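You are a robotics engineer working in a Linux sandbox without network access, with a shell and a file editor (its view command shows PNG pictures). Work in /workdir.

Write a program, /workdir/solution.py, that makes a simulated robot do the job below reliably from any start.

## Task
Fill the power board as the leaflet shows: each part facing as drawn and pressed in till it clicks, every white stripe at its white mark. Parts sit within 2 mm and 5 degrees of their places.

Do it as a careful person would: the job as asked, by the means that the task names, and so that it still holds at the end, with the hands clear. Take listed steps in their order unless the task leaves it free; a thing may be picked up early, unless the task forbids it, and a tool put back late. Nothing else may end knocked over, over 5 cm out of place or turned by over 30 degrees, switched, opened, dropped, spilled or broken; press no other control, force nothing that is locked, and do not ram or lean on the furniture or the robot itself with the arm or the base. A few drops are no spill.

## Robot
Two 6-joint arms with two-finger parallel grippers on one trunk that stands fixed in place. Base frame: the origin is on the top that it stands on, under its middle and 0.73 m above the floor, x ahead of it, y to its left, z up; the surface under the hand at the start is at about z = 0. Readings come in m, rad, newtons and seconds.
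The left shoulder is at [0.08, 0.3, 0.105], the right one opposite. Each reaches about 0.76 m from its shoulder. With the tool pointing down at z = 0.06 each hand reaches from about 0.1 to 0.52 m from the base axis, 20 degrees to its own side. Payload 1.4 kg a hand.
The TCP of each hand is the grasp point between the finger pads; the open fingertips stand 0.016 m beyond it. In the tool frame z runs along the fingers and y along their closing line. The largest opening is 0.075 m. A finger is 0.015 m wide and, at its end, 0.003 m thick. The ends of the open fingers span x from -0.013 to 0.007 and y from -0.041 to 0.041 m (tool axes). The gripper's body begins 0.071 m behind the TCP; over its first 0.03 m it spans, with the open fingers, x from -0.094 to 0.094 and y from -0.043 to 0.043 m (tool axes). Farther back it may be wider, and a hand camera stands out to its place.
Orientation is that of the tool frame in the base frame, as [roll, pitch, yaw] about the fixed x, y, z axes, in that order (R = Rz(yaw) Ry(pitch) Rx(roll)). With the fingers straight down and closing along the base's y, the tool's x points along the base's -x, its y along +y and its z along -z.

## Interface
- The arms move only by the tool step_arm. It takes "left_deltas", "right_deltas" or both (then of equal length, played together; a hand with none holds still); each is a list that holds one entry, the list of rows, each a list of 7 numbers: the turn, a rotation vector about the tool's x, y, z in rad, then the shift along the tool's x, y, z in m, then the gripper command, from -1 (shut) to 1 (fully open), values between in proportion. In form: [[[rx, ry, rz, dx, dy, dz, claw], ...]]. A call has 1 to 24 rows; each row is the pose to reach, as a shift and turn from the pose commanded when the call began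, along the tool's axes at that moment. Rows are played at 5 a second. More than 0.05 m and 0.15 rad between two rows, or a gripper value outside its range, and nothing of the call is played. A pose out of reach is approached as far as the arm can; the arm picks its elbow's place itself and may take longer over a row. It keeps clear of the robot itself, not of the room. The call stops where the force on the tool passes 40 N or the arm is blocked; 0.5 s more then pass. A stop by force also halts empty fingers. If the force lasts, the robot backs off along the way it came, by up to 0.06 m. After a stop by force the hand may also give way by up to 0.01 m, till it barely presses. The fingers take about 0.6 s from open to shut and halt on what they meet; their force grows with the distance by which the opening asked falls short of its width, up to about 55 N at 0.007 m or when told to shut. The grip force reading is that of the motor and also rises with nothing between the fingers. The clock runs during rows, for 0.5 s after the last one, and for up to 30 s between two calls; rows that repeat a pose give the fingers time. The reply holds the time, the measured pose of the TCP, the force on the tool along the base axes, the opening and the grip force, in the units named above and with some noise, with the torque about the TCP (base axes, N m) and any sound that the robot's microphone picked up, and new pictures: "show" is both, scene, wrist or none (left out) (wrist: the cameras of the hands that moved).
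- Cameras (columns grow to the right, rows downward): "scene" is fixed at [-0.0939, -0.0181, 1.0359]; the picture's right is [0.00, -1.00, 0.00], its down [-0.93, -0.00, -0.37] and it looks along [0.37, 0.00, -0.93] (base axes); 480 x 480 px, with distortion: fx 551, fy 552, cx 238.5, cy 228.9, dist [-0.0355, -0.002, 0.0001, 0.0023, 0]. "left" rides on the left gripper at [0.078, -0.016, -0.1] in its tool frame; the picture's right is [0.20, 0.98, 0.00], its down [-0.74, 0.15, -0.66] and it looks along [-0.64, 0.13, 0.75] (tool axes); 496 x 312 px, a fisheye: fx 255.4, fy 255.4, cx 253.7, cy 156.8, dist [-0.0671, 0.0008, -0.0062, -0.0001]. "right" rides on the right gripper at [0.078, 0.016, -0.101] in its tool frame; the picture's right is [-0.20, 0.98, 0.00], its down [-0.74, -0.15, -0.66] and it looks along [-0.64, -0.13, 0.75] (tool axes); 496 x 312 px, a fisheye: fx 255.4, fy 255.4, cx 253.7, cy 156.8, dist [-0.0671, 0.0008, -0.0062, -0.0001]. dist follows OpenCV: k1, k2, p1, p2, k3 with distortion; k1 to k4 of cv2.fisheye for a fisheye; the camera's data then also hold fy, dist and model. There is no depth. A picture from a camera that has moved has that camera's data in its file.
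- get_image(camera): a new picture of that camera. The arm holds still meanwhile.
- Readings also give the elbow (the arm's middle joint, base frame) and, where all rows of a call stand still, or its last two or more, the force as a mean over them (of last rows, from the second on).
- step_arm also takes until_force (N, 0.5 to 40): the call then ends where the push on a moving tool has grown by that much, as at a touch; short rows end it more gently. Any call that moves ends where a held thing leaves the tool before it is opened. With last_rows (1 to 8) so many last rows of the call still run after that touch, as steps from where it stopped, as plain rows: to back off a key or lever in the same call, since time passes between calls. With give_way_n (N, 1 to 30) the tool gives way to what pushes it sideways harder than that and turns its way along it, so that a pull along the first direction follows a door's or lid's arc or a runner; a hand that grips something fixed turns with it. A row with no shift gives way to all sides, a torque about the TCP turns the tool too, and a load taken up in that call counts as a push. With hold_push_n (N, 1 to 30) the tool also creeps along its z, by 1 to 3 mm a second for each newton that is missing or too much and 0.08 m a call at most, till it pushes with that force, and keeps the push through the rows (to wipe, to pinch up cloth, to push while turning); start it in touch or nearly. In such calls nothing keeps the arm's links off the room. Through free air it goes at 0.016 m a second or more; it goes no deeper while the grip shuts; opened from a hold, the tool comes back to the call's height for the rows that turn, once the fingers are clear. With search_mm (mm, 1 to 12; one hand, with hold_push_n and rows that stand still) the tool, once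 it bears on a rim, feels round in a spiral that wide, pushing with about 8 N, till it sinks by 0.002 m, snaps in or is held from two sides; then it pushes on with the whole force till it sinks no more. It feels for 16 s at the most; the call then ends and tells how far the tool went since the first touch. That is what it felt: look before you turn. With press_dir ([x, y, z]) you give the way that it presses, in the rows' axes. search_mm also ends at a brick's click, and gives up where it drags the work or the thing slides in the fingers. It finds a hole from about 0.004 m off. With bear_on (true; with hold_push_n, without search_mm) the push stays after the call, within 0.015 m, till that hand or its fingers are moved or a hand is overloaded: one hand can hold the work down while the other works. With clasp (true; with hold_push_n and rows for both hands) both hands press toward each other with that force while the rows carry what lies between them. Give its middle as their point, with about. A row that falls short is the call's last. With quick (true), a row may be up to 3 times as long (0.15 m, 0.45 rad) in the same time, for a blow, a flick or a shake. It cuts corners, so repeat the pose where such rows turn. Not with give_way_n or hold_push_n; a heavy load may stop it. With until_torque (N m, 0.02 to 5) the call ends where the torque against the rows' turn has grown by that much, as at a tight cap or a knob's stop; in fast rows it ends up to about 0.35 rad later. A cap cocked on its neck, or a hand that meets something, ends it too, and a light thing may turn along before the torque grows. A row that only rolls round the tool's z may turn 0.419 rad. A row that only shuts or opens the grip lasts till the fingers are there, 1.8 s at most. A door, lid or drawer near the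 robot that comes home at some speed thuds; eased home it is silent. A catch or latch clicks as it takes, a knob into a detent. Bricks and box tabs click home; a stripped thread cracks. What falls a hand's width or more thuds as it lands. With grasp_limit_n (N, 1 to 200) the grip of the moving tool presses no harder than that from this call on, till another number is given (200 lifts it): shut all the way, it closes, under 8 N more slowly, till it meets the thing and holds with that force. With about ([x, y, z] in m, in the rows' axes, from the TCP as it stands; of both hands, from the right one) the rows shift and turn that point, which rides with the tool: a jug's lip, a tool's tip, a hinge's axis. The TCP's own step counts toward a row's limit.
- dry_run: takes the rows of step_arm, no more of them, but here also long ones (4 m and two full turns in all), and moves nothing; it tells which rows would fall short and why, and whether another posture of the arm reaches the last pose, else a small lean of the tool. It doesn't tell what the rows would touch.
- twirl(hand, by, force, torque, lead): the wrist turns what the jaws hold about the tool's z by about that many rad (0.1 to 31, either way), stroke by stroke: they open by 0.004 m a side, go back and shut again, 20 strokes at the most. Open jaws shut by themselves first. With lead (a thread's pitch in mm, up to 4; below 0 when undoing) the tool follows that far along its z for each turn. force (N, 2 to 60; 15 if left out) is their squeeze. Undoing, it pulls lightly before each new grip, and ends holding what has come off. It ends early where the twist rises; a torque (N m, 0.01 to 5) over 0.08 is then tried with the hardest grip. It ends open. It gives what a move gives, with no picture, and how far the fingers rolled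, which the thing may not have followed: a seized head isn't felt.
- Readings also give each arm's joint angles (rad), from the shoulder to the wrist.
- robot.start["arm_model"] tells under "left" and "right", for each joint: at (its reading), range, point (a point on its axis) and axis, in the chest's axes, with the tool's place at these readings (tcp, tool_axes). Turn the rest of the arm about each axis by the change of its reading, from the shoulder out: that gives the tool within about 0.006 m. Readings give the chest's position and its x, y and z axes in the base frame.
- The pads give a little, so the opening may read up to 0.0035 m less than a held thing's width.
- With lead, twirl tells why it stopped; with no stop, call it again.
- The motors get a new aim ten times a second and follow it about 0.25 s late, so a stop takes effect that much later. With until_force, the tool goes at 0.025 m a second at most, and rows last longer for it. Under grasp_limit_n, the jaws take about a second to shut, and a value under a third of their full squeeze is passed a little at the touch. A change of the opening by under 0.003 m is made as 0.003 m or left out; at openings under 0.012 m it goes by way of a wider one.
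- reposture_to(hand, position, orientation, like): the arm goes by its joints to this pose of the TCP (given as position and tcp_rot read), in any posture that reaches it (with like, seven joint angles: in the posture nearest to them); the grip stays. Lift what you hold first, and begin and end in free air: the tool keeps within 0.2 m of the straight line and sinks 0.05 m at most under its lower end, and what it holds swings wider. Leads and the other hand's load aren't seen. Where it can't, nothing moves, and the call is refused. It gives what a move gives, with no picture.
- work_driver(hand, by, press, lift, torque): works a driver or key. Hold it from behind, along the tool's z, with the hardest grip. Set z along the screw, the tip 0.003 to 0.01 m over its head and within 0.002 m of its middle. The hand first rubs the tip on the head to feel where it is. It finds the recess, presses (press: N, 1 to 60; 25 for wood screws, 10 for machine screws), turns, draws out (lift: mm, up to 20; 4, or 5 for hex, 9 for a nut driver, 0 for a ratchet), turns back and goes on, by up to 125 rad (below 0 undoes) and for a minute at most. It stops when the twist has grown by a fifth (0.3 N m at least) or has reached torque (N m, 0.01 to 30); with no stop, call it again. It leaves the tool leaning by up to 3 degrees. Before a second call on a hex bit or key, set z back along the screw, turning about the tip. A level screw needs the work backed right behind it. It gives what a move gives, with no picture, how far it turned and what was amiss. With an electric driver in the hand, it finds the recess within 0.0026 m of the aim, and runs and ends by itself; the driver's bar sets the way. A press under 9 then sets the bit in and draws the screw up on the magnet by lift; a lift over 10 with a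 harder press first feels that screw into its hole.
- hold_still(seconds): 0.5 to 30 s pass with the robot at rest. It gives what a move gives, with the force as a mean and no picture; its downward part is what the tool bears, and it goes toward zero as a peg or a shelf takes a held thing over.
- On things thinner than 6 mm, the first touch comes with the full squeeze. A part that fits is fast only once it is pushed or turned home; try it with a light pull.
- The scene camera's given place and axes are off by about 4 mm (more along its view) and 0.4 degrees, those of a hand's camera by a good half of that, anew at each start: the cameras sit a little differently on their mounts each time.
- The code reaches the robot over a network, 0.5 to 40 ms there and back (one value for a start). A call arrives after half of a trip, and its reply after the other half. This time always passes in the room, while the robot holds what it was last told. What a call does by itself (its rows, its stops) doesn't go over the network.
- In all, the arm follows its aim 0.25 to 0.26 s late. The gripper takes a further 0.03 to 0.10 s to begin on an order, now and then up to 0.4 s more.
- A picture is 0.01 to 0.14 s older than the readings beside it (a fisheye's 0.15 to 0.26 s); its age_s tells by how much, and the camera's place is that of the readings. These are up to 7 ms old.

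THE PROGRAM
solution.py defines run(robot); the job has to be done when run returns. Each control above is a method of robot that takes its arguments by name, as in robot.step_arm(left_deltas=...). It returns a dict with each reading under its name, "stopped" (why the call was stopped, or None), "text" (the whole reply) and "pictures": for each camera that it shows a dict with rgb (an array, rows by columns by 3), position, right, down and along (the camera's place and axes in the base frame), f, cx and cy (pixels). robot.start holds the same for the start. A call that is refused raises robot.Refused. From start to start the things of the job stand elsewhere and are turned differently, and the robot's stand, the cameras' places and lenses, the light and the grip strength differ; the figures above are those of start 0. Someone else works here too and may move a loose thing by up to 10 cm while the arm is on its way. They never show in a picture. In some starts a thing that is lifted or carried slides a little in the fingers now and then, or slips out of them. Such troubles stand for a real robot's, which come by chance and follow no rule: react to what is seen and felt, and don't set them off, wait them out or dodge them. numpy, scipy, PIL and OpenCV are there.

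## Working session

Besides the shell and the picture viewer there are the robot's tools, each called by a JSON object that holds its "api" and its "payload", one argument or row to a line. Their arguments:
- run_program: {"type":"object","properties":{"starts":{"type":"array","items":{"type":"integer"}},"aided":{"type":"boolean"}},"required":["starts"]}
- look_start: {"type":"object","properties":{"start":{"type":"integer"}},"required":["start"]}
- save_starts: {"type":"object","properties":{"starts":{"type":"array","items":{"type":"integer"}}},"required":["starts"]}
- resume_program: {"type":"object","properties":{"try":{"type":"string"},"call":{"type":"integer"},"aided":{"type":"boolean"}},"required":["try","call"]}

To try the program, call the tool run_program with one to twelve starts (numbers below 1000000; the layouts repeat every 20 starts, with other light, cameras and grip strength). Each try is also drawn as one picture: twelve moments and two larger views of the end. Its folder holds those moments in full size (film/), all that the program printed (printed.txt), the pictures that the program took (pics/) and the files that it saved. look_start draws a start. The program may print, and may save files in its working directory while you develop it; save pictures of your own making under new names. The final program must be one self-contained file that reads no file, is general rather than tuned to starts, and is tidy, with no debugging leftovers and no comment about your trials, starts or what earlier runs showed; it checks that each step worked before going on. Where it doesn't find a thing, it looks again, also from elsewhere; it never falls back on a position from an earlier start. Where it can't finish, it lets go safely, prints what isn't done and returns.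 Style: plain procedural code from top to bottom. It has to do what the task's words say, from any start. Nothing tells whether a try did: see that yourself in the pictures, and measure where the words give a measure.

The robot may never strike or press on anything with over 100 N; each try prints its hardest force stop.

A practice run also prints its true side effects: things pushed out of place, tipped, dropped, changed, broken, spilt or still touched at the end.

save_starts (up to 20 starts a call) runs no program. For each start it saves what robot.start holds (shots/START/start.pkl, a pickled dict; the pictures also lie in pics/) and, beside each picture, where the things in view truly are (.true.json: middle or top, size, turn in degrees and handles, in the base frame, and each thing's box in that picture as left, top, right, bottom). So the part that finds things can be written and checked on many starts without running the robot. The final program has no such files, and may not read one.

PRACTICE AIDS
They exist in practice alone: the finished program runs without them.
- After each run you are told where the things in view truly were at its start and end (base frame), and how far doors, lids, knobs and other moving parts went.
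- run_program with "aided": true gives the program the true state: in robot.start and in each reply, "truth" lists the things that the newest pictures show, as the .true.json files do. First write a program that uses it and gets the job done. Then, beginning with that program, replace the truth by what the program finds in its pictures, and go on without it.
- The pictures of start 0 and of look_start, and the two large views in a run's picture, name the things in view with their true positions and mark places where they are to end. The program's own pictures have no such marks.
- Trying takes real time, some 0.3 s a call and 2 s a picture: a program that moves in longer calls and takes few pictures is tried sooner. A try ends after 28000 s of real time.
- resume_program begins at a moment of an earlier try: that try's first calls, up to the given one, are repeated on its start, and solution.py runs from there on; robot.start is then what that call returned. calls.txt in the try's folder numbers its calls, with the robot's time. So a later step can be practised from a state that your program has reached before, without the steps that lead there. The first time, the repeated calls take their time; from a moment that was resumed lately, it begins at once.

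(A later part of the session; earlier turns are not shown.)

```bash
cd /workdir; ls; wc -l src/*.py
```

```text
__pycache__
an1.py
ba.py
ba2.py
build.py
cal1.pkl
cal1.py
cal2.pkl
cal2.py
cal3.py
cal4.pkl
cam.py
carve.py
crops.py
dev.py
dry.py
ed.py
exp_insert.py
fake.py
fitdev.py
fits.pkl
fv.py
kin.py
lib.py
mosaic.png
obs.pkl
obs.py
ortho.py
pics
plan1.py
plot.py
runs
shots
show.py
sock.py
solution.py
src
start0
t1.py
t2.py
t3.py
t4.py
t5.py
t6.py
t7.py
t8.py
tr.sh
truth.py
v
  213 src/00_head.py
  113 src/05_shapes.py
  172 src/10_board.py
  101 src/15_sight.py
  114 src/20_calib.py
  154 src/25_room.py
  208 src/30_motion.py
   90 src/40_things.py
  201 src/50_grasps.py
  116 src/60_handling.py
 1482 total
```

```bash
cd /workdir; cat src/00_head.py src/05_shapes.py src/10_board.py
```

```text
"""Fills the power board: finds each part, turns it upright from hand to hand and presses it home."""
from functools import cache
from types import SimpleNamespace as Record

import cv2
import numpy as np
from scipy import ndimage
from scipy.linalg import block_diag
from scipy.spatial import ConvexHull
from scipy.spatial.transform import Rotation

MM = 0.001
HANDS = ("left", "right")
SIDE = {"left": 1, "right": -1}
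OTHER = {"left": "right", "right": "left"}
X, Y, Z = np.eye(3)
now = Record(base={hand: np.eye(4) for hand in HANDS})


# ---------------------------------------------------------------- geometry

def turn(vector):
    return cv2.Rodrigues(np.asarray(vector, float))[0]


def turn_vector(R):
    v = np.array([R[2, 1] - R[1, 2], R[0, 2] - R[2, 0], R[1, 0] - R[0, 1]]) / 2
    sine, cosine = np.linalg.norm(v), (np.trace(R) - 1) / 2
    if cosine < -0.95:
        return Rotation.from_matrix(R).as_rotvec()
    return v * np.arctan2(sine, cosine) / max(sine, 1e-12)


def turns(axis, angles):
    """Rotation matrices about one of the axes 0, 1, 2 for an array of angles."""
    i, j = (axis + 1) % 3, (axis + 2) % 3
    R = np.zeros(np.shape(angles) + (3, 3))
    R[..., axis, axis] = 1
    R[..., i, i] = R[..., j, j] = np.cos(angles)
    R[..., j, i] = np.sin(angles)
    R[..., i, j] = -R[..., j, i]
    return R


def pose(R=np.eye(3), p=(0, 0, 0)):
    R, p = np.asarray(R, float), np.asarray(p, float)
    M = np.zeros(np.broadcast_shapes(R.shape[:-2], p.shape[:-1]) + (4, 4))
    M[..., :3, :3], M[..., :3, 3], M[..., 3, 3] = R, p, 1
    return M


def shift(p):
    return pose(p=p)


def inverse(M):
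    R = np.swapaxes(M[..., :3, :3], -1, -2)
    return pose(R, -(R @ M[..., :3, 3:])[..., 0])


def carry(M, points):
    """Points moved by one pose or by each of a stack of poses."""
    moved = np.asarray(points) @ np.swapaxes(M[..., :3, :3], -1, -2)
    return moved + (M[:3, 3] if M.ndim == 2 else M[..., None, :3, 3])


def nudge(v):
    return pose(turn(v[:3]), v[3:])


def gap(A, B):
    """The turn and shift that lead from pose A to pose B, along A's axes."""
    D = inverse(A) @ B
    return np.r_[turn_vector(D[:3, :3]), D[:3, 3]]


def carry_nudge(M):
    """The matrix that takes a small nudge of a frame into the nudge of a pose M that rides on it."""
    R = M[:3, :3].T
    return np.block([[R, np.zeros((3, 3))], [R @ np.cross(np.eye(3), M[:3, 3]).T, R]])


def unit(v):
    v = np.asarray(v, float)
    return v / (np.linalg.norm(v, axis=-1, keepdims=True) + 1e-12)


def frame(z, x):
    z = unit(z)
    x = unit(x - z * np.sum(x * z, -1, keepdims=True))
    return np.stack(np.broadcast_arrays(x, np.cross(z, x), z), -1)


def grid(*values):
    """Every combination of the values, one array for each argument."""
    return [a.ravel() for a in np.meshgrid(*values, indexing="ij")]


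# ---------------------------------------------------------------- arm kinematics

LIMITS = np.array([[-2.583, 3.019], [-1.535, 2.059], [0.035, 3.054], [-1.535, 1.535], [0.035, 3.106], [-2.059, 2.059]])
UPPER_ARM, FOREARM, WRIST, TOOL = 0.264, np.array([0.245, 0, 0.06]), 0.074, np.array([0.044, 0, 0.16626])


def shoulder(hand):
    return np.array([0.06, 0.3 * SIDE[hand], 0.1048])


def links(hand, q):
    """The frames of the six joints and of the tool."""
    s, q = SIDE[hand], np.asarray(q)
    steps = [now.base[hand] @ pose(turns(2, -s * q[..., 0]), shoulder(hand)),
             pose(turns(1, q[..., 1]), [0.02, 0, 0]),
             pose(turns(1, q[..., 2] - np.pi / 2), [0, 0, UPPER_ARM]),
             pose(turns(1, q[..., 3]), FOREARM),
             pose(turns(2, s * (q[..., 4] - np.pi / 2)), [WRIST, 0, 0]),
             pose(turns(1, np.pi / 2) @ turns(2, -s * q[..., 5])),
             shift(TOOL)]
    frames = steps[:1]
    for step in steps[1:]:
        frames.append(frames[-1] @ step)
    return frames


def tool_pose(hand, q):
    return links(hand, q)[-1]


def joints_for(hand, G):
    """Joint angles for one tool pose or a stack of them; NaN out of reach."""
    s, G = SIDE[hand], inverse(now.base[hand]) @ G
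    wrist = G[..., :3, 3] - G[..., :3, :3] @ TOOL - shoulder(hand)
    heading = np.arctan2(wrist[..., 1], wrist[..., 0])
    R = turns(2, -heading) @ G[..., :3, :3]
    pitch, yaw = np.arctan2(-R[..., 2, 2], R[..., 0, 2]), np.arcsin(np.clip(R[..., 1, 2], -1, 1))
    pitch = np.where(pitch < -np.pi / 2, pitch + 2 * np.pi, pitch)
    out = np.hypot(wrist[..., 0], wrist[..., 1]) - 0.02 - WRIST * np.cos(pitch)
    up = wrist[..., 2] + WRIST * np.sin(pitch)
    span = np.hypot(out, up)
    cosine = (span ** 2 + UPPER_ARM ** 2 - FOREARM @ FOREARM) / (2 * span * UPPER_ARM)
    upper = np.arctan2(up, out) + np.arccos(np.where(abs(cosine) < 1, cosine, np.nan))
    fore = np.arctan2(up - UPPER_ARM * np.sin(upper), out - UPPER_ARM * np.cos(upper)) - np.arctan2(FOREARM[2], FOREARM[0])
    rest = np.swapaxes(turns(1, pitch) @ turns(2, yaw) @ turns(1, np.pi / 2), -1, -2) @ R
    roll = np.arctan2(rest[..., 1, 0], rest[..., 0, 0])
    return np.stack([-s * heading, np.pi / 2 - upper, upper - fore, pitch + fore, np.pi / 2 + s * yaw, -s * roll], -1)


def jacobian(hand, q, at):
    """How the joints turn and shift a frame that rides on the tool, along that frame's axes."""
    s, frames = SIDE[hand], links(hand, q)
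    axes = np.array([k * F[:3, i] for F, i, k in zip(frames, (2, 1, 1, 1, 2, 2), (-s, 1, 1, 1, s, -s))])
    arms = at[:3, 3] - np.array([F[:3, 3] for F in frames[:6]])
    return np.r_[(axes @ at[:3, :3]).T, (np.cross(axes, arms) @ at[:3, :3]).T]


# ---------------------------------------------------------------- cameras

def given_place(picture):
    return pose(frame(picture["along"], np.asarray(picture["right"])), picture["position"])


def project(lens, P):
    """Pixels of points that are given in the camera's frame."""
    k, x, y, z = lens["dist"], P[..., 0], P[..., 1], P[..., 2]
    if lens["model"] == "fisheye":
        r = np.hypot(x, y) + 1e-12
        t = np.arctan2(r, z)
        t2 = t * t
        s = np.where(t < 1.25, t * (1 + t2 * (k[0] + t2 * (k[1] + t2 * (k[2] + t2 * k[3])))), 9) / r
        x, y = s * x, s * y
    else:
        z = np.maximum(z, 1e-3)
        x, y = x / z, y / z
        r2 = np.minimum(x * x + y * y, 2)
        s = 1 + r2 * (k[0] + r2 * (k[1] + r2 * k[4]))
        x, y = x * s + 2 * k[2] * x * y + k[3] * (r2 + 2 * x * x), y * s + k[2] * (r2 + 2 * y * y) + 2 * k[3] * x * y
    return np.stack([lens["cx"] + lens["f"] * x, lens["cy"] + lens["fy"] * y], -1)


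def rays(lens, pixels):
    """Unit directions, in the camera's frame, in which the pixels look."""
    k = lens["dist"]
    x, y = (pixels[..., 0] - lens["cx"]) / lens["f"], (pixels[..., 1] - lens["cy"]) / lens["fy"]
    d = t = np.hypot(x, y) + 1e-12
    for _ in range(8):
        t2 = np.minimum(t * t, 1.8)
        t = d / (1 + t2 * (k[0] + t2 * (k[1] + (t2 * (k[2] + t2 * k[3]) if lens["model"] == "fisheye" else 0))))
    if lens["model"] != "fisheye":
        t = np.arctan(t)
    return np.stack([np.sin(t) * x / d, np.sin(t) * y / d, np.cos(t)], -1)


def pixel_jacobian(lens, P):
    """How the pixels of points in the camera's frame change as the points move."""
    here = project(lens, P)
    return np.stack([(project(lens, P + 1e-6 * axis) - here) / 1e-6 for axis in np.eye(3)], -1)


def motion_jacobian(points):
    """How points move under a small turn and shift of their frame."""
    J = np.zeros(points.shape + (6,))
    for i, axis in enumerate(np.eye(3)):
        J[..., i], J[..., 3 + i] = np.cross(axis, points), axis
    return J


def sample(image, pixels, how=cv2.INTER_LINEAR):
    """The image's values at an array of pixels; zero outside."""
    flat = np.asarray(pixels, np.float32).reshape(-1, 2)
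    padded = np.zeros((len(flat) // 512 + 1, 512, 2), np.float32)
    padded.reshape(-1, 2)[:len(flat)] = flat
    values = cv2.remap(image, padded, None, how).reshape((-1,) + image.shape[2:])
    return values[:len(flat)].reshape(pixels.shape[:-1] + image.shape[2:])


# ---------------------------------------------------------------- the parts (mm; they stand as on the board, front toward -x)

# Each paint's mean and spread of log(red / green), log(blue / green) and log(green / the bench's grey).
PAINTS = {"blue": (-0.44, 0.5, -0.65, 0.17, 0.13, 0.3), "navy": (-0.03, 0.19, -1.05, 0.05, 0.08, 0.4), "orange": (0.64, -0.66, -0.55, 0.12, 0.22, 0.28),
          "red": (0.95, 0.06, -1.1, 0.3, 0.08, 0.35), "yellow": (0.17, -0.92, -0.2, 0.05, 0.25, 0.3), "gold": (0.36, -0.4, -0.3, 0.15, 0.18, 0.28),
          "winding": (0.15, -0.35, -0.85, 0.32, 0.15, 0.4), "black": (0, 0.03, -1.3, 0.04, 0.06, 0.4), "white": (-0.01, 0.02, 0, 0.04, 0.06, 0.3),
          "cream": (0.03, -0.045, 0.12, 0.02, 0.025, 0.25), "metal": (-0.015, 0.03, -0.3, 0.03, 0.04, 0.42),
          "pink": (0.3, 0.1, -0.2, 0.06, 0.05, 0.25), "slate": (-0.01, 0.08, -0.7, 0.03, 0.04, 0.25)}


def box(paint, xs, ys, zs):
    return paint, np.stack(grid(xs, ys, zs), -1)


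def rod(paint, axis, middle, radius, ends, sides=16, arc=(0, 360)):
    """A round bar, or a slice of one, along an axis; middle holds its other two coordinates."""
    angle, along = grid(np.radians(np.linspace(*arc, sides + 1)), ends)
    return paint, np.insert(np.stack([np.cos(angle), np.sin(angle)], -1) * radius + middle, axis, along, 1)


def pins(*places):
    return [rod("metal", 2, place, 0.65, (-5, 0), 4) for place in places]


def rounded_box(paint, xs, ys, zs, radius):
    inner = box(paint, *[(low + radius, high - radius) for low, high in (xs, ys, zs)])[1]
    return paint, (inner[:, None] + radius * unit(np.stack(grid(*[(-1, 0, 1)] * 3), -1))).reshape(-1, 3)


SHAPES = {
    "fuse": [rod("cream", 1, (0, 5), 4.8, (-10, 10)), rod("metal", 1, (0, 5), 5.15, (-19, -10)), rod("metal", 1, (0, 5), 5.15, (10, 19))],
    "relay": [box("blue", (-8, 8), (-14.5, 14.5), (0, 22)), box("white", (-7, 7), (9.5, 13.3), (21, 22.2)), *pins((4, 10), (-4, 10), (0, -10))],
    "terminal block": [box("orange", (-8, 8), (-16, 16), (0, 20)), *pins((3, -10.16), (3, 0), (3, 10.16)),
                       *[rod("metal", 2, (2, y), 2.8, (19, 20.3), 8) for y in (-10.16, 0, 10.16)],
                       *[box("black", (-8.2, -7), (y - 3, y + 3), (4, 11)) for y in (-10.16, 0, 10.16)]],
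    "choke": [box("black", (-9, 9), (-16, 16), (0, 3)), rod("winding", 0, (0, 18.3), 14.6, (-6, 6), 20), rod("black", 0, (0, 18.3), 5, (-6.1, 6.1), 8), *pins((0, 9), (0, -9))],
    "transformer": [box("black", (-16, 16), (-21, 21), (0, 5)), box("black", (-8, 8), (-21, 21), (5, 38)),
                    rounded_box("yellow", (-15, 15), (-14.5, 14.5), (9, 32), 4), box("white", (-16.2, -12), (-4, 4), (0.5, 5.2)),
                    *pins((11, 7), (11, -7), (-11, 14), (-11, -14))],
    "control card": [box("red", (-0.8, 0.8), (-27, 27), (0, 40)), box("gold", (-1, 1), (-26, 26), (0.2, 7)),
                     box("metal", (-10, -0.8), (-17, 17), (13, 35))],
    "rectifier": [box("metal", (-8, -4), (-25, 25), (0, 40)), box("black", (-13, -8), (-15, 15), (1, 25)), *pins((6, 18), (6, -18), (-9, 0)),
                  *[box("metal", (-4, 13), (y - 0.8, y + 0.8), (0, 40)) for y in np.linspace(-24.2, 24.2, 9)]],
    "capacitor": [rod("navy", 2, (0, 0), 17.5, (0, 50), 24), rod("white", 2, (0, 0), 17.7, (1, 49.5), 4, (156, 204)),
                  rod("metal", 2, (0, 0), 13.5, (49, 50.2), 20), box("white", (-17.3, -11), (-6, 6), (49, 50.4)), *pins((5, 0), (-5, 0))],
    "pink pad": [box("pink", (-105, 105), (-60, 60), (0, 12))],
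    "grey pad": [box("slate", (-105, 105), (-60, 60), (0, 12))],
}


def solid(points):
    """The planes of a convex solid, its faces as triangles with their normals, and its edges with the normals beside them."""
    hull = ConvexHull(points)
    normals, edges = hull.equations[:, :3], []
    for face, (corners, neighbours) in enumerate(zip(hull.simplices, hull.neighbors)):
        edges += [[*points[np.delete(corners, k)], normals[face], normals[beside]] for k, beside in enumerate(neighbours)
                  if beside > face and normals[face] @ normals[beside] < 0.9999]
    return np.unique(hull.equations.round(7), axis=0), points[hull.simplices], normals, np.array(edges)


def hidden(model, points, eye):
    """Which points the part itself hides from the eye."""
    inside, pace = model.planes[:, :3] @ points.T + model.planes[:, 3:] + 0.00006, model.planes[:, :3] @ (eye - points).T + 1e-12
    enter = np.maximum.reduceat(np.where(pace < 0, -inside / pace, 0), model.starts)
    leave = np.minimum.reduceat(np.where(pace > 0, -inside / pace, 1), model.starts)
    return (enter < leave).any(0)


def showing_edges(model, eye):
    """Which edge points show from the eye: those of the outline and of sharp bends."""
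    facing = np.einsum("nkd,nd->nk", model.beside, unit(eye - model.edge)) > 0
    return ((facing[:, 0] != facing[:, 1]) | (facing.all(1) & model.sharp)) & ~hidden(model, model.edge, eye)


def sphere_points(count):
    k = np.arange(count) + 0.5
    z, angle = 1 - 2 * k / count, k * 2.39996
    return np.stack([np.sqrt(1 - z * z) * np.cos(angle), np.sqrt(1 - z * z) * np.sin(angle), z], -1)


SIGHT_LINES = sphere_points(150)


@cache
def model_of(kind):
    """Points on the part's skin and edges, and how much of each shows from every side."""
    chance, planes, skin, edge = np.random.default_rng(0), [], [], []
    corners = np.concatenate([points for _, points in SHAPES[kind]]) * MM
    low, high = corners.min(0), corners.max(0)
    size = np.linalg.norm(high - low)
    for paint, points in SHAPES[kind]:
        faces, triangles, normals, edges = solid(points * MM)
        planes.append(faces)
        areas = np.linalg.norm(np.cross(triangles[:, 1] - triangles[:, 0], triangles[:, 2] - triangles[:, 0]), axis=1) / 2
        count = int(np.clip(220 * areas.sum() / size ** 2, 12, 1500 / len(SHAPES[kind])))
        k = np.searchsorted(np.cumsum(areas), (np.arange(count) + 0.5) / count * areas.sum())
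        spots = np.einsum("nk,nkd->nd", chance.dirichlet([1.5] * 3, count), triangles[k])
        skin += [[*spot, *normal, areas.sum() / count, list(PAINTS).index(paint)] for spot, normal in zip(spots, normals[k])]
        for a, b, one, other in edges:
            length = np.linalg.norm(b - a)
            count = int(length / size * 22 + 0.7)
            edge += [[*a + (b - a) * (i + 0.5) / count, *unit(b - a), *one, *other, length / count] for i in range(count)]
    skin, edge = np.array(skin), np.array(edge)
    model = Record(kind=kind, corners=corners, low=low, high=high, middle=(low + high) / 2, size=size, planes=np.concatenate(planes),
                   starts=np.cumsum([0] + [len(p) for p in planes[:-1]]), skin=skin[:, :3], paint=skin[:, 7].astype(int), edge=edge[:, :3],
                   along=edge[:, 3:6], beside=edge[:, 6:12].reshape(-1, 2, 3), sharp=(edge[:, 6:9] * edge[:, 9:12]).sum(1) < 0.5)
    eyes = model.middle + 0.2 * SIGHT_LINES
    model.skin_shown = np.array([skin[:, 6] * (skin[:, 3:6] @ line).clip(0) * ~hidden(model, model.skin, eye) for line, eye in zip(SIGHT_LINES, eyes)])
    model.edge_shown = np.array([edge[:, 12] * np.linalg.norm(np.cross(model.along, line), axis=1) * showing_edges(model, eye)
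                                 for line, eye in zip(SIGHT_LINES, eyes)])
    return model


# ---------------------------------------------------------------- the board's print (mm; x away from the robot, y to the left)

BOARD_TOP = 0.021
HOLES = [(54, 83), (44, 83), (54, 38), (44, 38), (54, -7), (44, -7), (55, -54), (55, -90), (40, -72), (7, 82), (7, 68),
         (-15, 89), (-15, 61), (-2, 17), (-2, -1), (-49, 97), (-57, 97), (-53, 77), (-49, 54), (-57, 54), (-53, 34),
         (-52, -67.8), (-52, -78), (-52, -88.1)]
OUTLINES = [(49, -72, 14.8, 25.8), (-4, 75, 16.8, 21.8), (-2, 8, 9.8, 16.8), (-53, 87, 8.8, 15.3), (-53, 44, 8.8, 15.3),
            (-55, -78, 8.8, 16.8)]
WHITE_BARS = [(-23.5, 75, 2.1, 5), (-53, 105, 9, 1.9), (-53, 62, 9, 1.9)]
CIRCLES = [(49, 83), (49, 38), (49, -7)]
TRACKS = [(7.6, [(55, 95), (55, -54)]), (7.6, [(43, 95), (43, -30), (36, -40), (36, -72)]), (4.6, [(43, 82), (7, 82)]),
          (4.6, [(7, 68), (7, 40), (-2, 30), (-2, 17)]), (4.6, [(-2, -1), (-2, -20), (6, -26), (43, -26)]),
          (3.8, [(-15, 89), (-26, 97), (-49, 97)]), (3.8, [(-15, 61), (-26, 54), (-49, 54)]),
          (4.6, [(-53, 77), (-34, 68), (-34, 8)]), (4.6, [(-53, 34), (-53, 22), (-61, 12), (-61, 8)]),
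          (4.6, [(-34, -34), (-34, -70), (-42, -78), (-52, -78)]), (4.6, [(-61, -34), (-61, -50), (-52, -58), (-52, -68)])]
SMALL_CHIPS = [(16, -40 - 7 * i) for i in range(8)] + [(-2 - 5 * i, 36) for i in range(3)]
LETTERS = [(69, 103, 4), (69, 60, 4.3), (69, 15, 4.3), (67, -38, 6.8), (-16, 46, 4), (-17, 8, 4), (-20, -66, 9), (-28, -39, 4),
           (-68, -39, 4), (-67, 87, 4.5), (-67, 44, 4.5), (-69, -78, 9.5)]
PRINT_SPAN, PRINT_STEP = np.array([90, 130]), 0.5


def draw_print():
    """The board from above, as a colour picture."""
    fine = 4
    scale = fine / PRINT_STEP
    image = np.full((int(2 * PRINT_SPAN[0] * scale), int(2 * PRINT_SPAN[1] * scale), 3), 95, np.uint8)

    def at(points):
        return np.round(((PRINT_SPAN - np.array(points, float))[:, ::-1] * scale + (fine - 1) / 2) * 16).astype(np.int32)

    def fill(points, colour):
        cv2.fillPoly(image, [at(points)], colour, shift=4)

    def rectangle(x, y, dx, dy):
        return [(x - dx, y - dy), (x - dx, y + dy), (x + dx, y + dy), (x + dx, y - dy)]

    def arc(x, y, r, half=np.pi):
        return [(x - r * np.cos(a), y + r * np.sin(a)) for a in np.linspace(-half, half, 60)]

    def stroke(points, closed, colour, width):
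        cv2.polylines(image, [at(points)], closed, colour, int(width * scale), shift=4)

    white = (205, 210, 205)
    fill(rectangle(0, 0, 75, 110), (38, 88, 58))
    for width, points in TRACKS:
        stroke(points, False, (46, 114, 74), width)
    fill(rectangle(49, 97.2, 12, 2.2), (38, 88, 58))
    for x, y, dx, dy in OUTLINES:
        stroke(rectangle(x, y, dx, dy), True, white, 0.6)
    for bar in WHITE_BARS:
        fill(rectangle(*bar), white)
    for x, y in CIRCLES:
        stroke(arc(x, y, 18.3), True, white, 0.5)
        fill(arc(x, y, 23.5, 0.42) + arc(x, y, 11, 0.42)[::-1], white)
    for x, y in SMALL_CHIPS:
        fill(rectangle(x, y, 0.9, 1.7), (30, 36, 32))
    for x, y, dy in LETTERS:
        fill(rectangle(x, y, 2.4, dy), (120, 150, 130))
    for x, y in HOLES:
        fill(arc(x, y, 2.9), (175, 178, 175))
        fill(arc(x, y, 1.45), (25, 25, 25))
    for side in (-1, 1):
        fill(rectangle(0, side * 114, 60, 6.5), (120, 124, 130))
    fill(rectangle(-8, -66, 5, 31), (190, 186, 170))
    return cv2.resize(image, None, fx=1 / fine, fy=1 / fine, interpolation=cv2.INTER_AREA).astype(np.float32)


def print_marks():
    """Middle and half width of the places of the print that are matched in pictures."""
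    corners = [(x + i * dx, y + j * dy) for x, y, dx, dy in OUTLINES for i in (-1, 1) for j in (-1, 1) if y + j * dy < 100]
    wedges = [(x - r, y + j * w) for x, y in CIRCLES for r, w in ((21.5, 9), (12, 4)) for j in (-1, 1)]
    crossings = [(x + 6 * i, y + 17.5 * j) for x, y in CIRCLES for i in (-1, 1) for j in (-1, 1)]
    others = [(-23.5, 75), (7, 40), (-2, -20), (-34, 68), (-34, 54), (-42, -76), (-60, -50), (16, -47), (16, -75), (-7, 36)]
    return [(x, y, 4) for x, y in HOLES + corners + wedges] + [(x, y, 6) for x, y in crossings + others]


PRINT, MARKS = draw_print(), print_marks()
PRINT_GREY = PRINT[..., :2].mean(-1)


def from_above(lens, image, camera, span, step):
    """The image as it lies on the plane z = 0 of the frame in which the camera's pose is given."""
    rows, columns = np.round(2 * np.array(span) / step).astype(int)
    xs, ys = np.meshgrid(*[top - step * (4 * np.arange(-1, n // 4 + 2) + 1.5) for top, n in zip(span, (rows, columns))], indexing="ij")
    pixels = project(lens, carry(inverse(camera), np.stack([xs, ys, 0 * xs], -1).reshape(-1, 3) * MM)).reshape(xs.shape + (2,))
    return cv2.remap(image, cv2.resize(pixels.astype(np.float32), None, fx=4, fy=4)[4:rows + 4, 4:columns + 4], None, cv2.INTER_LINEAR)


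def greenness(rgb):
    return np.clip((rgb[..., 1] - np.maximum(rgb[..., 0], rgb[..., 2])) / (rgb[..., 1] + 10), -0.05, 0.3)


def print_search(view, camera, reach, headings, heights):
    """The camera's pose over the board at which the green of the picture best matches the board, and that match."""
    wanted = cv2.resize(greenness(PRINT), None, fx=0.25, fy=0.25, interpolation=cv2.INTER_AREA)
    green, best = cv2.GaussianBlur(greenness(view.rgb), (0, 0), 0.7), (-1, camera)
    for heading, height in zip(*grid(headings, heights)):
        trial = pose(turn(heading * Z), height * Z) @ camera
        match = cv2.matchTemplate(from_above(view.lens, green, trial, PRINT_SPAN + reach, 2), wanted, cv2.TM_CCOEFF_NORMED)
        if match.max() > best[0]:
            cell = np.unravel_index(match.argmax(), match.shape)
            best = match.max(), shift(np.r_[2 * np.array(cell) - reach, 0] * MM) @ trial
    return best


def print_matches(view, camera, reach):
    """Marks of the print that are found within reach (mm) of where they are expected: points, pixels, quality."""
    above = from_above(view.lens, view.grey, camera, PRINT_SPAN, PRINT_STEP)
    free = from_above(view.lens, view.free, camera, PRINT_SPAN, PRINT_STEP)
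    w, found = int(reach / PRINT_STEP), []
    for x, y, half in MARKS:
        r, c, h = *np.round((PRINT_SPAN - (x, y)) / PRINT_STEP).astype(int), int(half / PRINT_STEP)
        point = np.r_[PRINT_SPAN - np.array([r, c]) * PRINT_STEP, 0] * MM
        line = camera[:3, 3] - point
        grain = np.linalg.norm(line) / view.lens["f"] / (PRINT_STEP * MM) / np.sqrt(max(unit(line)[2], 0.01))
        if min(r, c) < h + w or free[r - h:r + h + 1, c - h:c + h + 1].min() < 0.9 or grain > 6:
            continue
        patch = cv2.GaussianBlur(PRINT_GREY[r - h - 6:r + h + 7, c - h - 6:c + h + 7], (0, 0), 0.65 * grain)[6:-6, 6:-6]
        match = cv2.matchTemplate(above[r - h - w:r + h + w + 1, c - h - w:c + h + w + 1], patch, cv2.TM_CCOEFF_NORMED)
        i, j = np.unravel_index(match.argmax(), match.shape)
        if match[i, j] > 0.75 and 0 < i < match.shape[0] - 1 and 0 < j < match.shape[1] - 1:
            off = np.array([i - w + peak(*match[i - 1:i + 2, j]), j - w + peak(*match[i, j - 1:j + 2]), 0])
            found.append([*point, *project(view.lens, carry(inverse(camera), point - off * PRINT_STEP * MM)), match[i, j]])
    found = np.array(found).reshape(-1, 6)
    return found[:, :3], found[:, 3:5], found[:, 5]


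def peak(before, at, after):
    """Where the top of a parabola through three values lies."""
    return (before - after) / (2 * (before + after - 2 * at) - 1e-9)


def fit_camera(lens, camera, spread, points, pixels, quality):
    """The camera's pose from matched points and an expected pose; the points' information, their pull and their number."""
    fitted, trust = camera, np.linalg.inv(spread)
    noise = 0.12 + 1.2 * (1 - quality)
    for tolerance in (1000, 30, 12, 8, 5, 3, 2, 2, 2):
        seen = carry(inverse(fitted), points)
        miss = (pixels - project(lens, seen)) / noise[:, None]
        weight = 1 / (1 + (miss ** 2).sum(1) / tolerance ** 2) ** 2
        J = -pixel_jacobian(lens, seen) @ motion_jacobian(seen) / noise[:, None, None]
        told = np.einsum("n,nai,naj->ij", weight, J, J)
        pull = np.einsum("n,nai,na->i", weight, J, miss)
        fitted = fitted @ nudge(np.linalg.solve(told + trust, pull + trust @ gap(fitted, camera)))
    return fitted, told, trust @ gap(camera, fitted), int((weight > 0.3).sum())


def register(view, camera, spread):
    """Fits the camera's pose over the board to the print, from an expected pose with the given covariance."""
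    J = motion_jacobian(inverse(camera)[:3, 3])
    doubt = np.sqrt(np.trace(J @ spread @ J.T)) / MM
    best, starts, reaches, leeway = (camera, np.zeros((6, 6)), np.zeros(6), 0), [camera], (3.5, 1.5), spread
    if (from_above(view.lens, greenness(view.rgb), camera, PRINT_SPAN, 4) > 0.12).mean() < (0.15 if doubt > 4 else 0.02):
        return best
    if doubt > 4:
        reach = 2 * int(min(doubt + 4, 25))
        found = print_search(view, camera, reach, np.arange(-2, 3) * reach / 1200, np.array([-1, 0, 1]) * reach / 4000)[1]
        around = np.array([(0, 0, 0), (1, 1, 0), (-1, -1, 0), (1, -1, 0), (-1, 1, 0)]) * 0.006
        starts = [shift(step) @ start for step in around for start in (found, camera)]
        reaches, leeway = (6, 4, 2.5, 1.5), np.diag([0.06] * 3 + [0.02] * 3) ** 2
    for start in starts:
        result = (start,)
        for reach in reaches:
            result = fit_camera(view.lens, start, leeway, *print_matches(view, result[0], reach))
        miss = gap(camera, result[0])
        if result[3] > best[3] and miss @ np.linalg.solve(spread, miss) < 150 and (doubt <= 4 or result[3] >= 18):
            best = result
        if best[3] >= 30:
            break
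    return best
```

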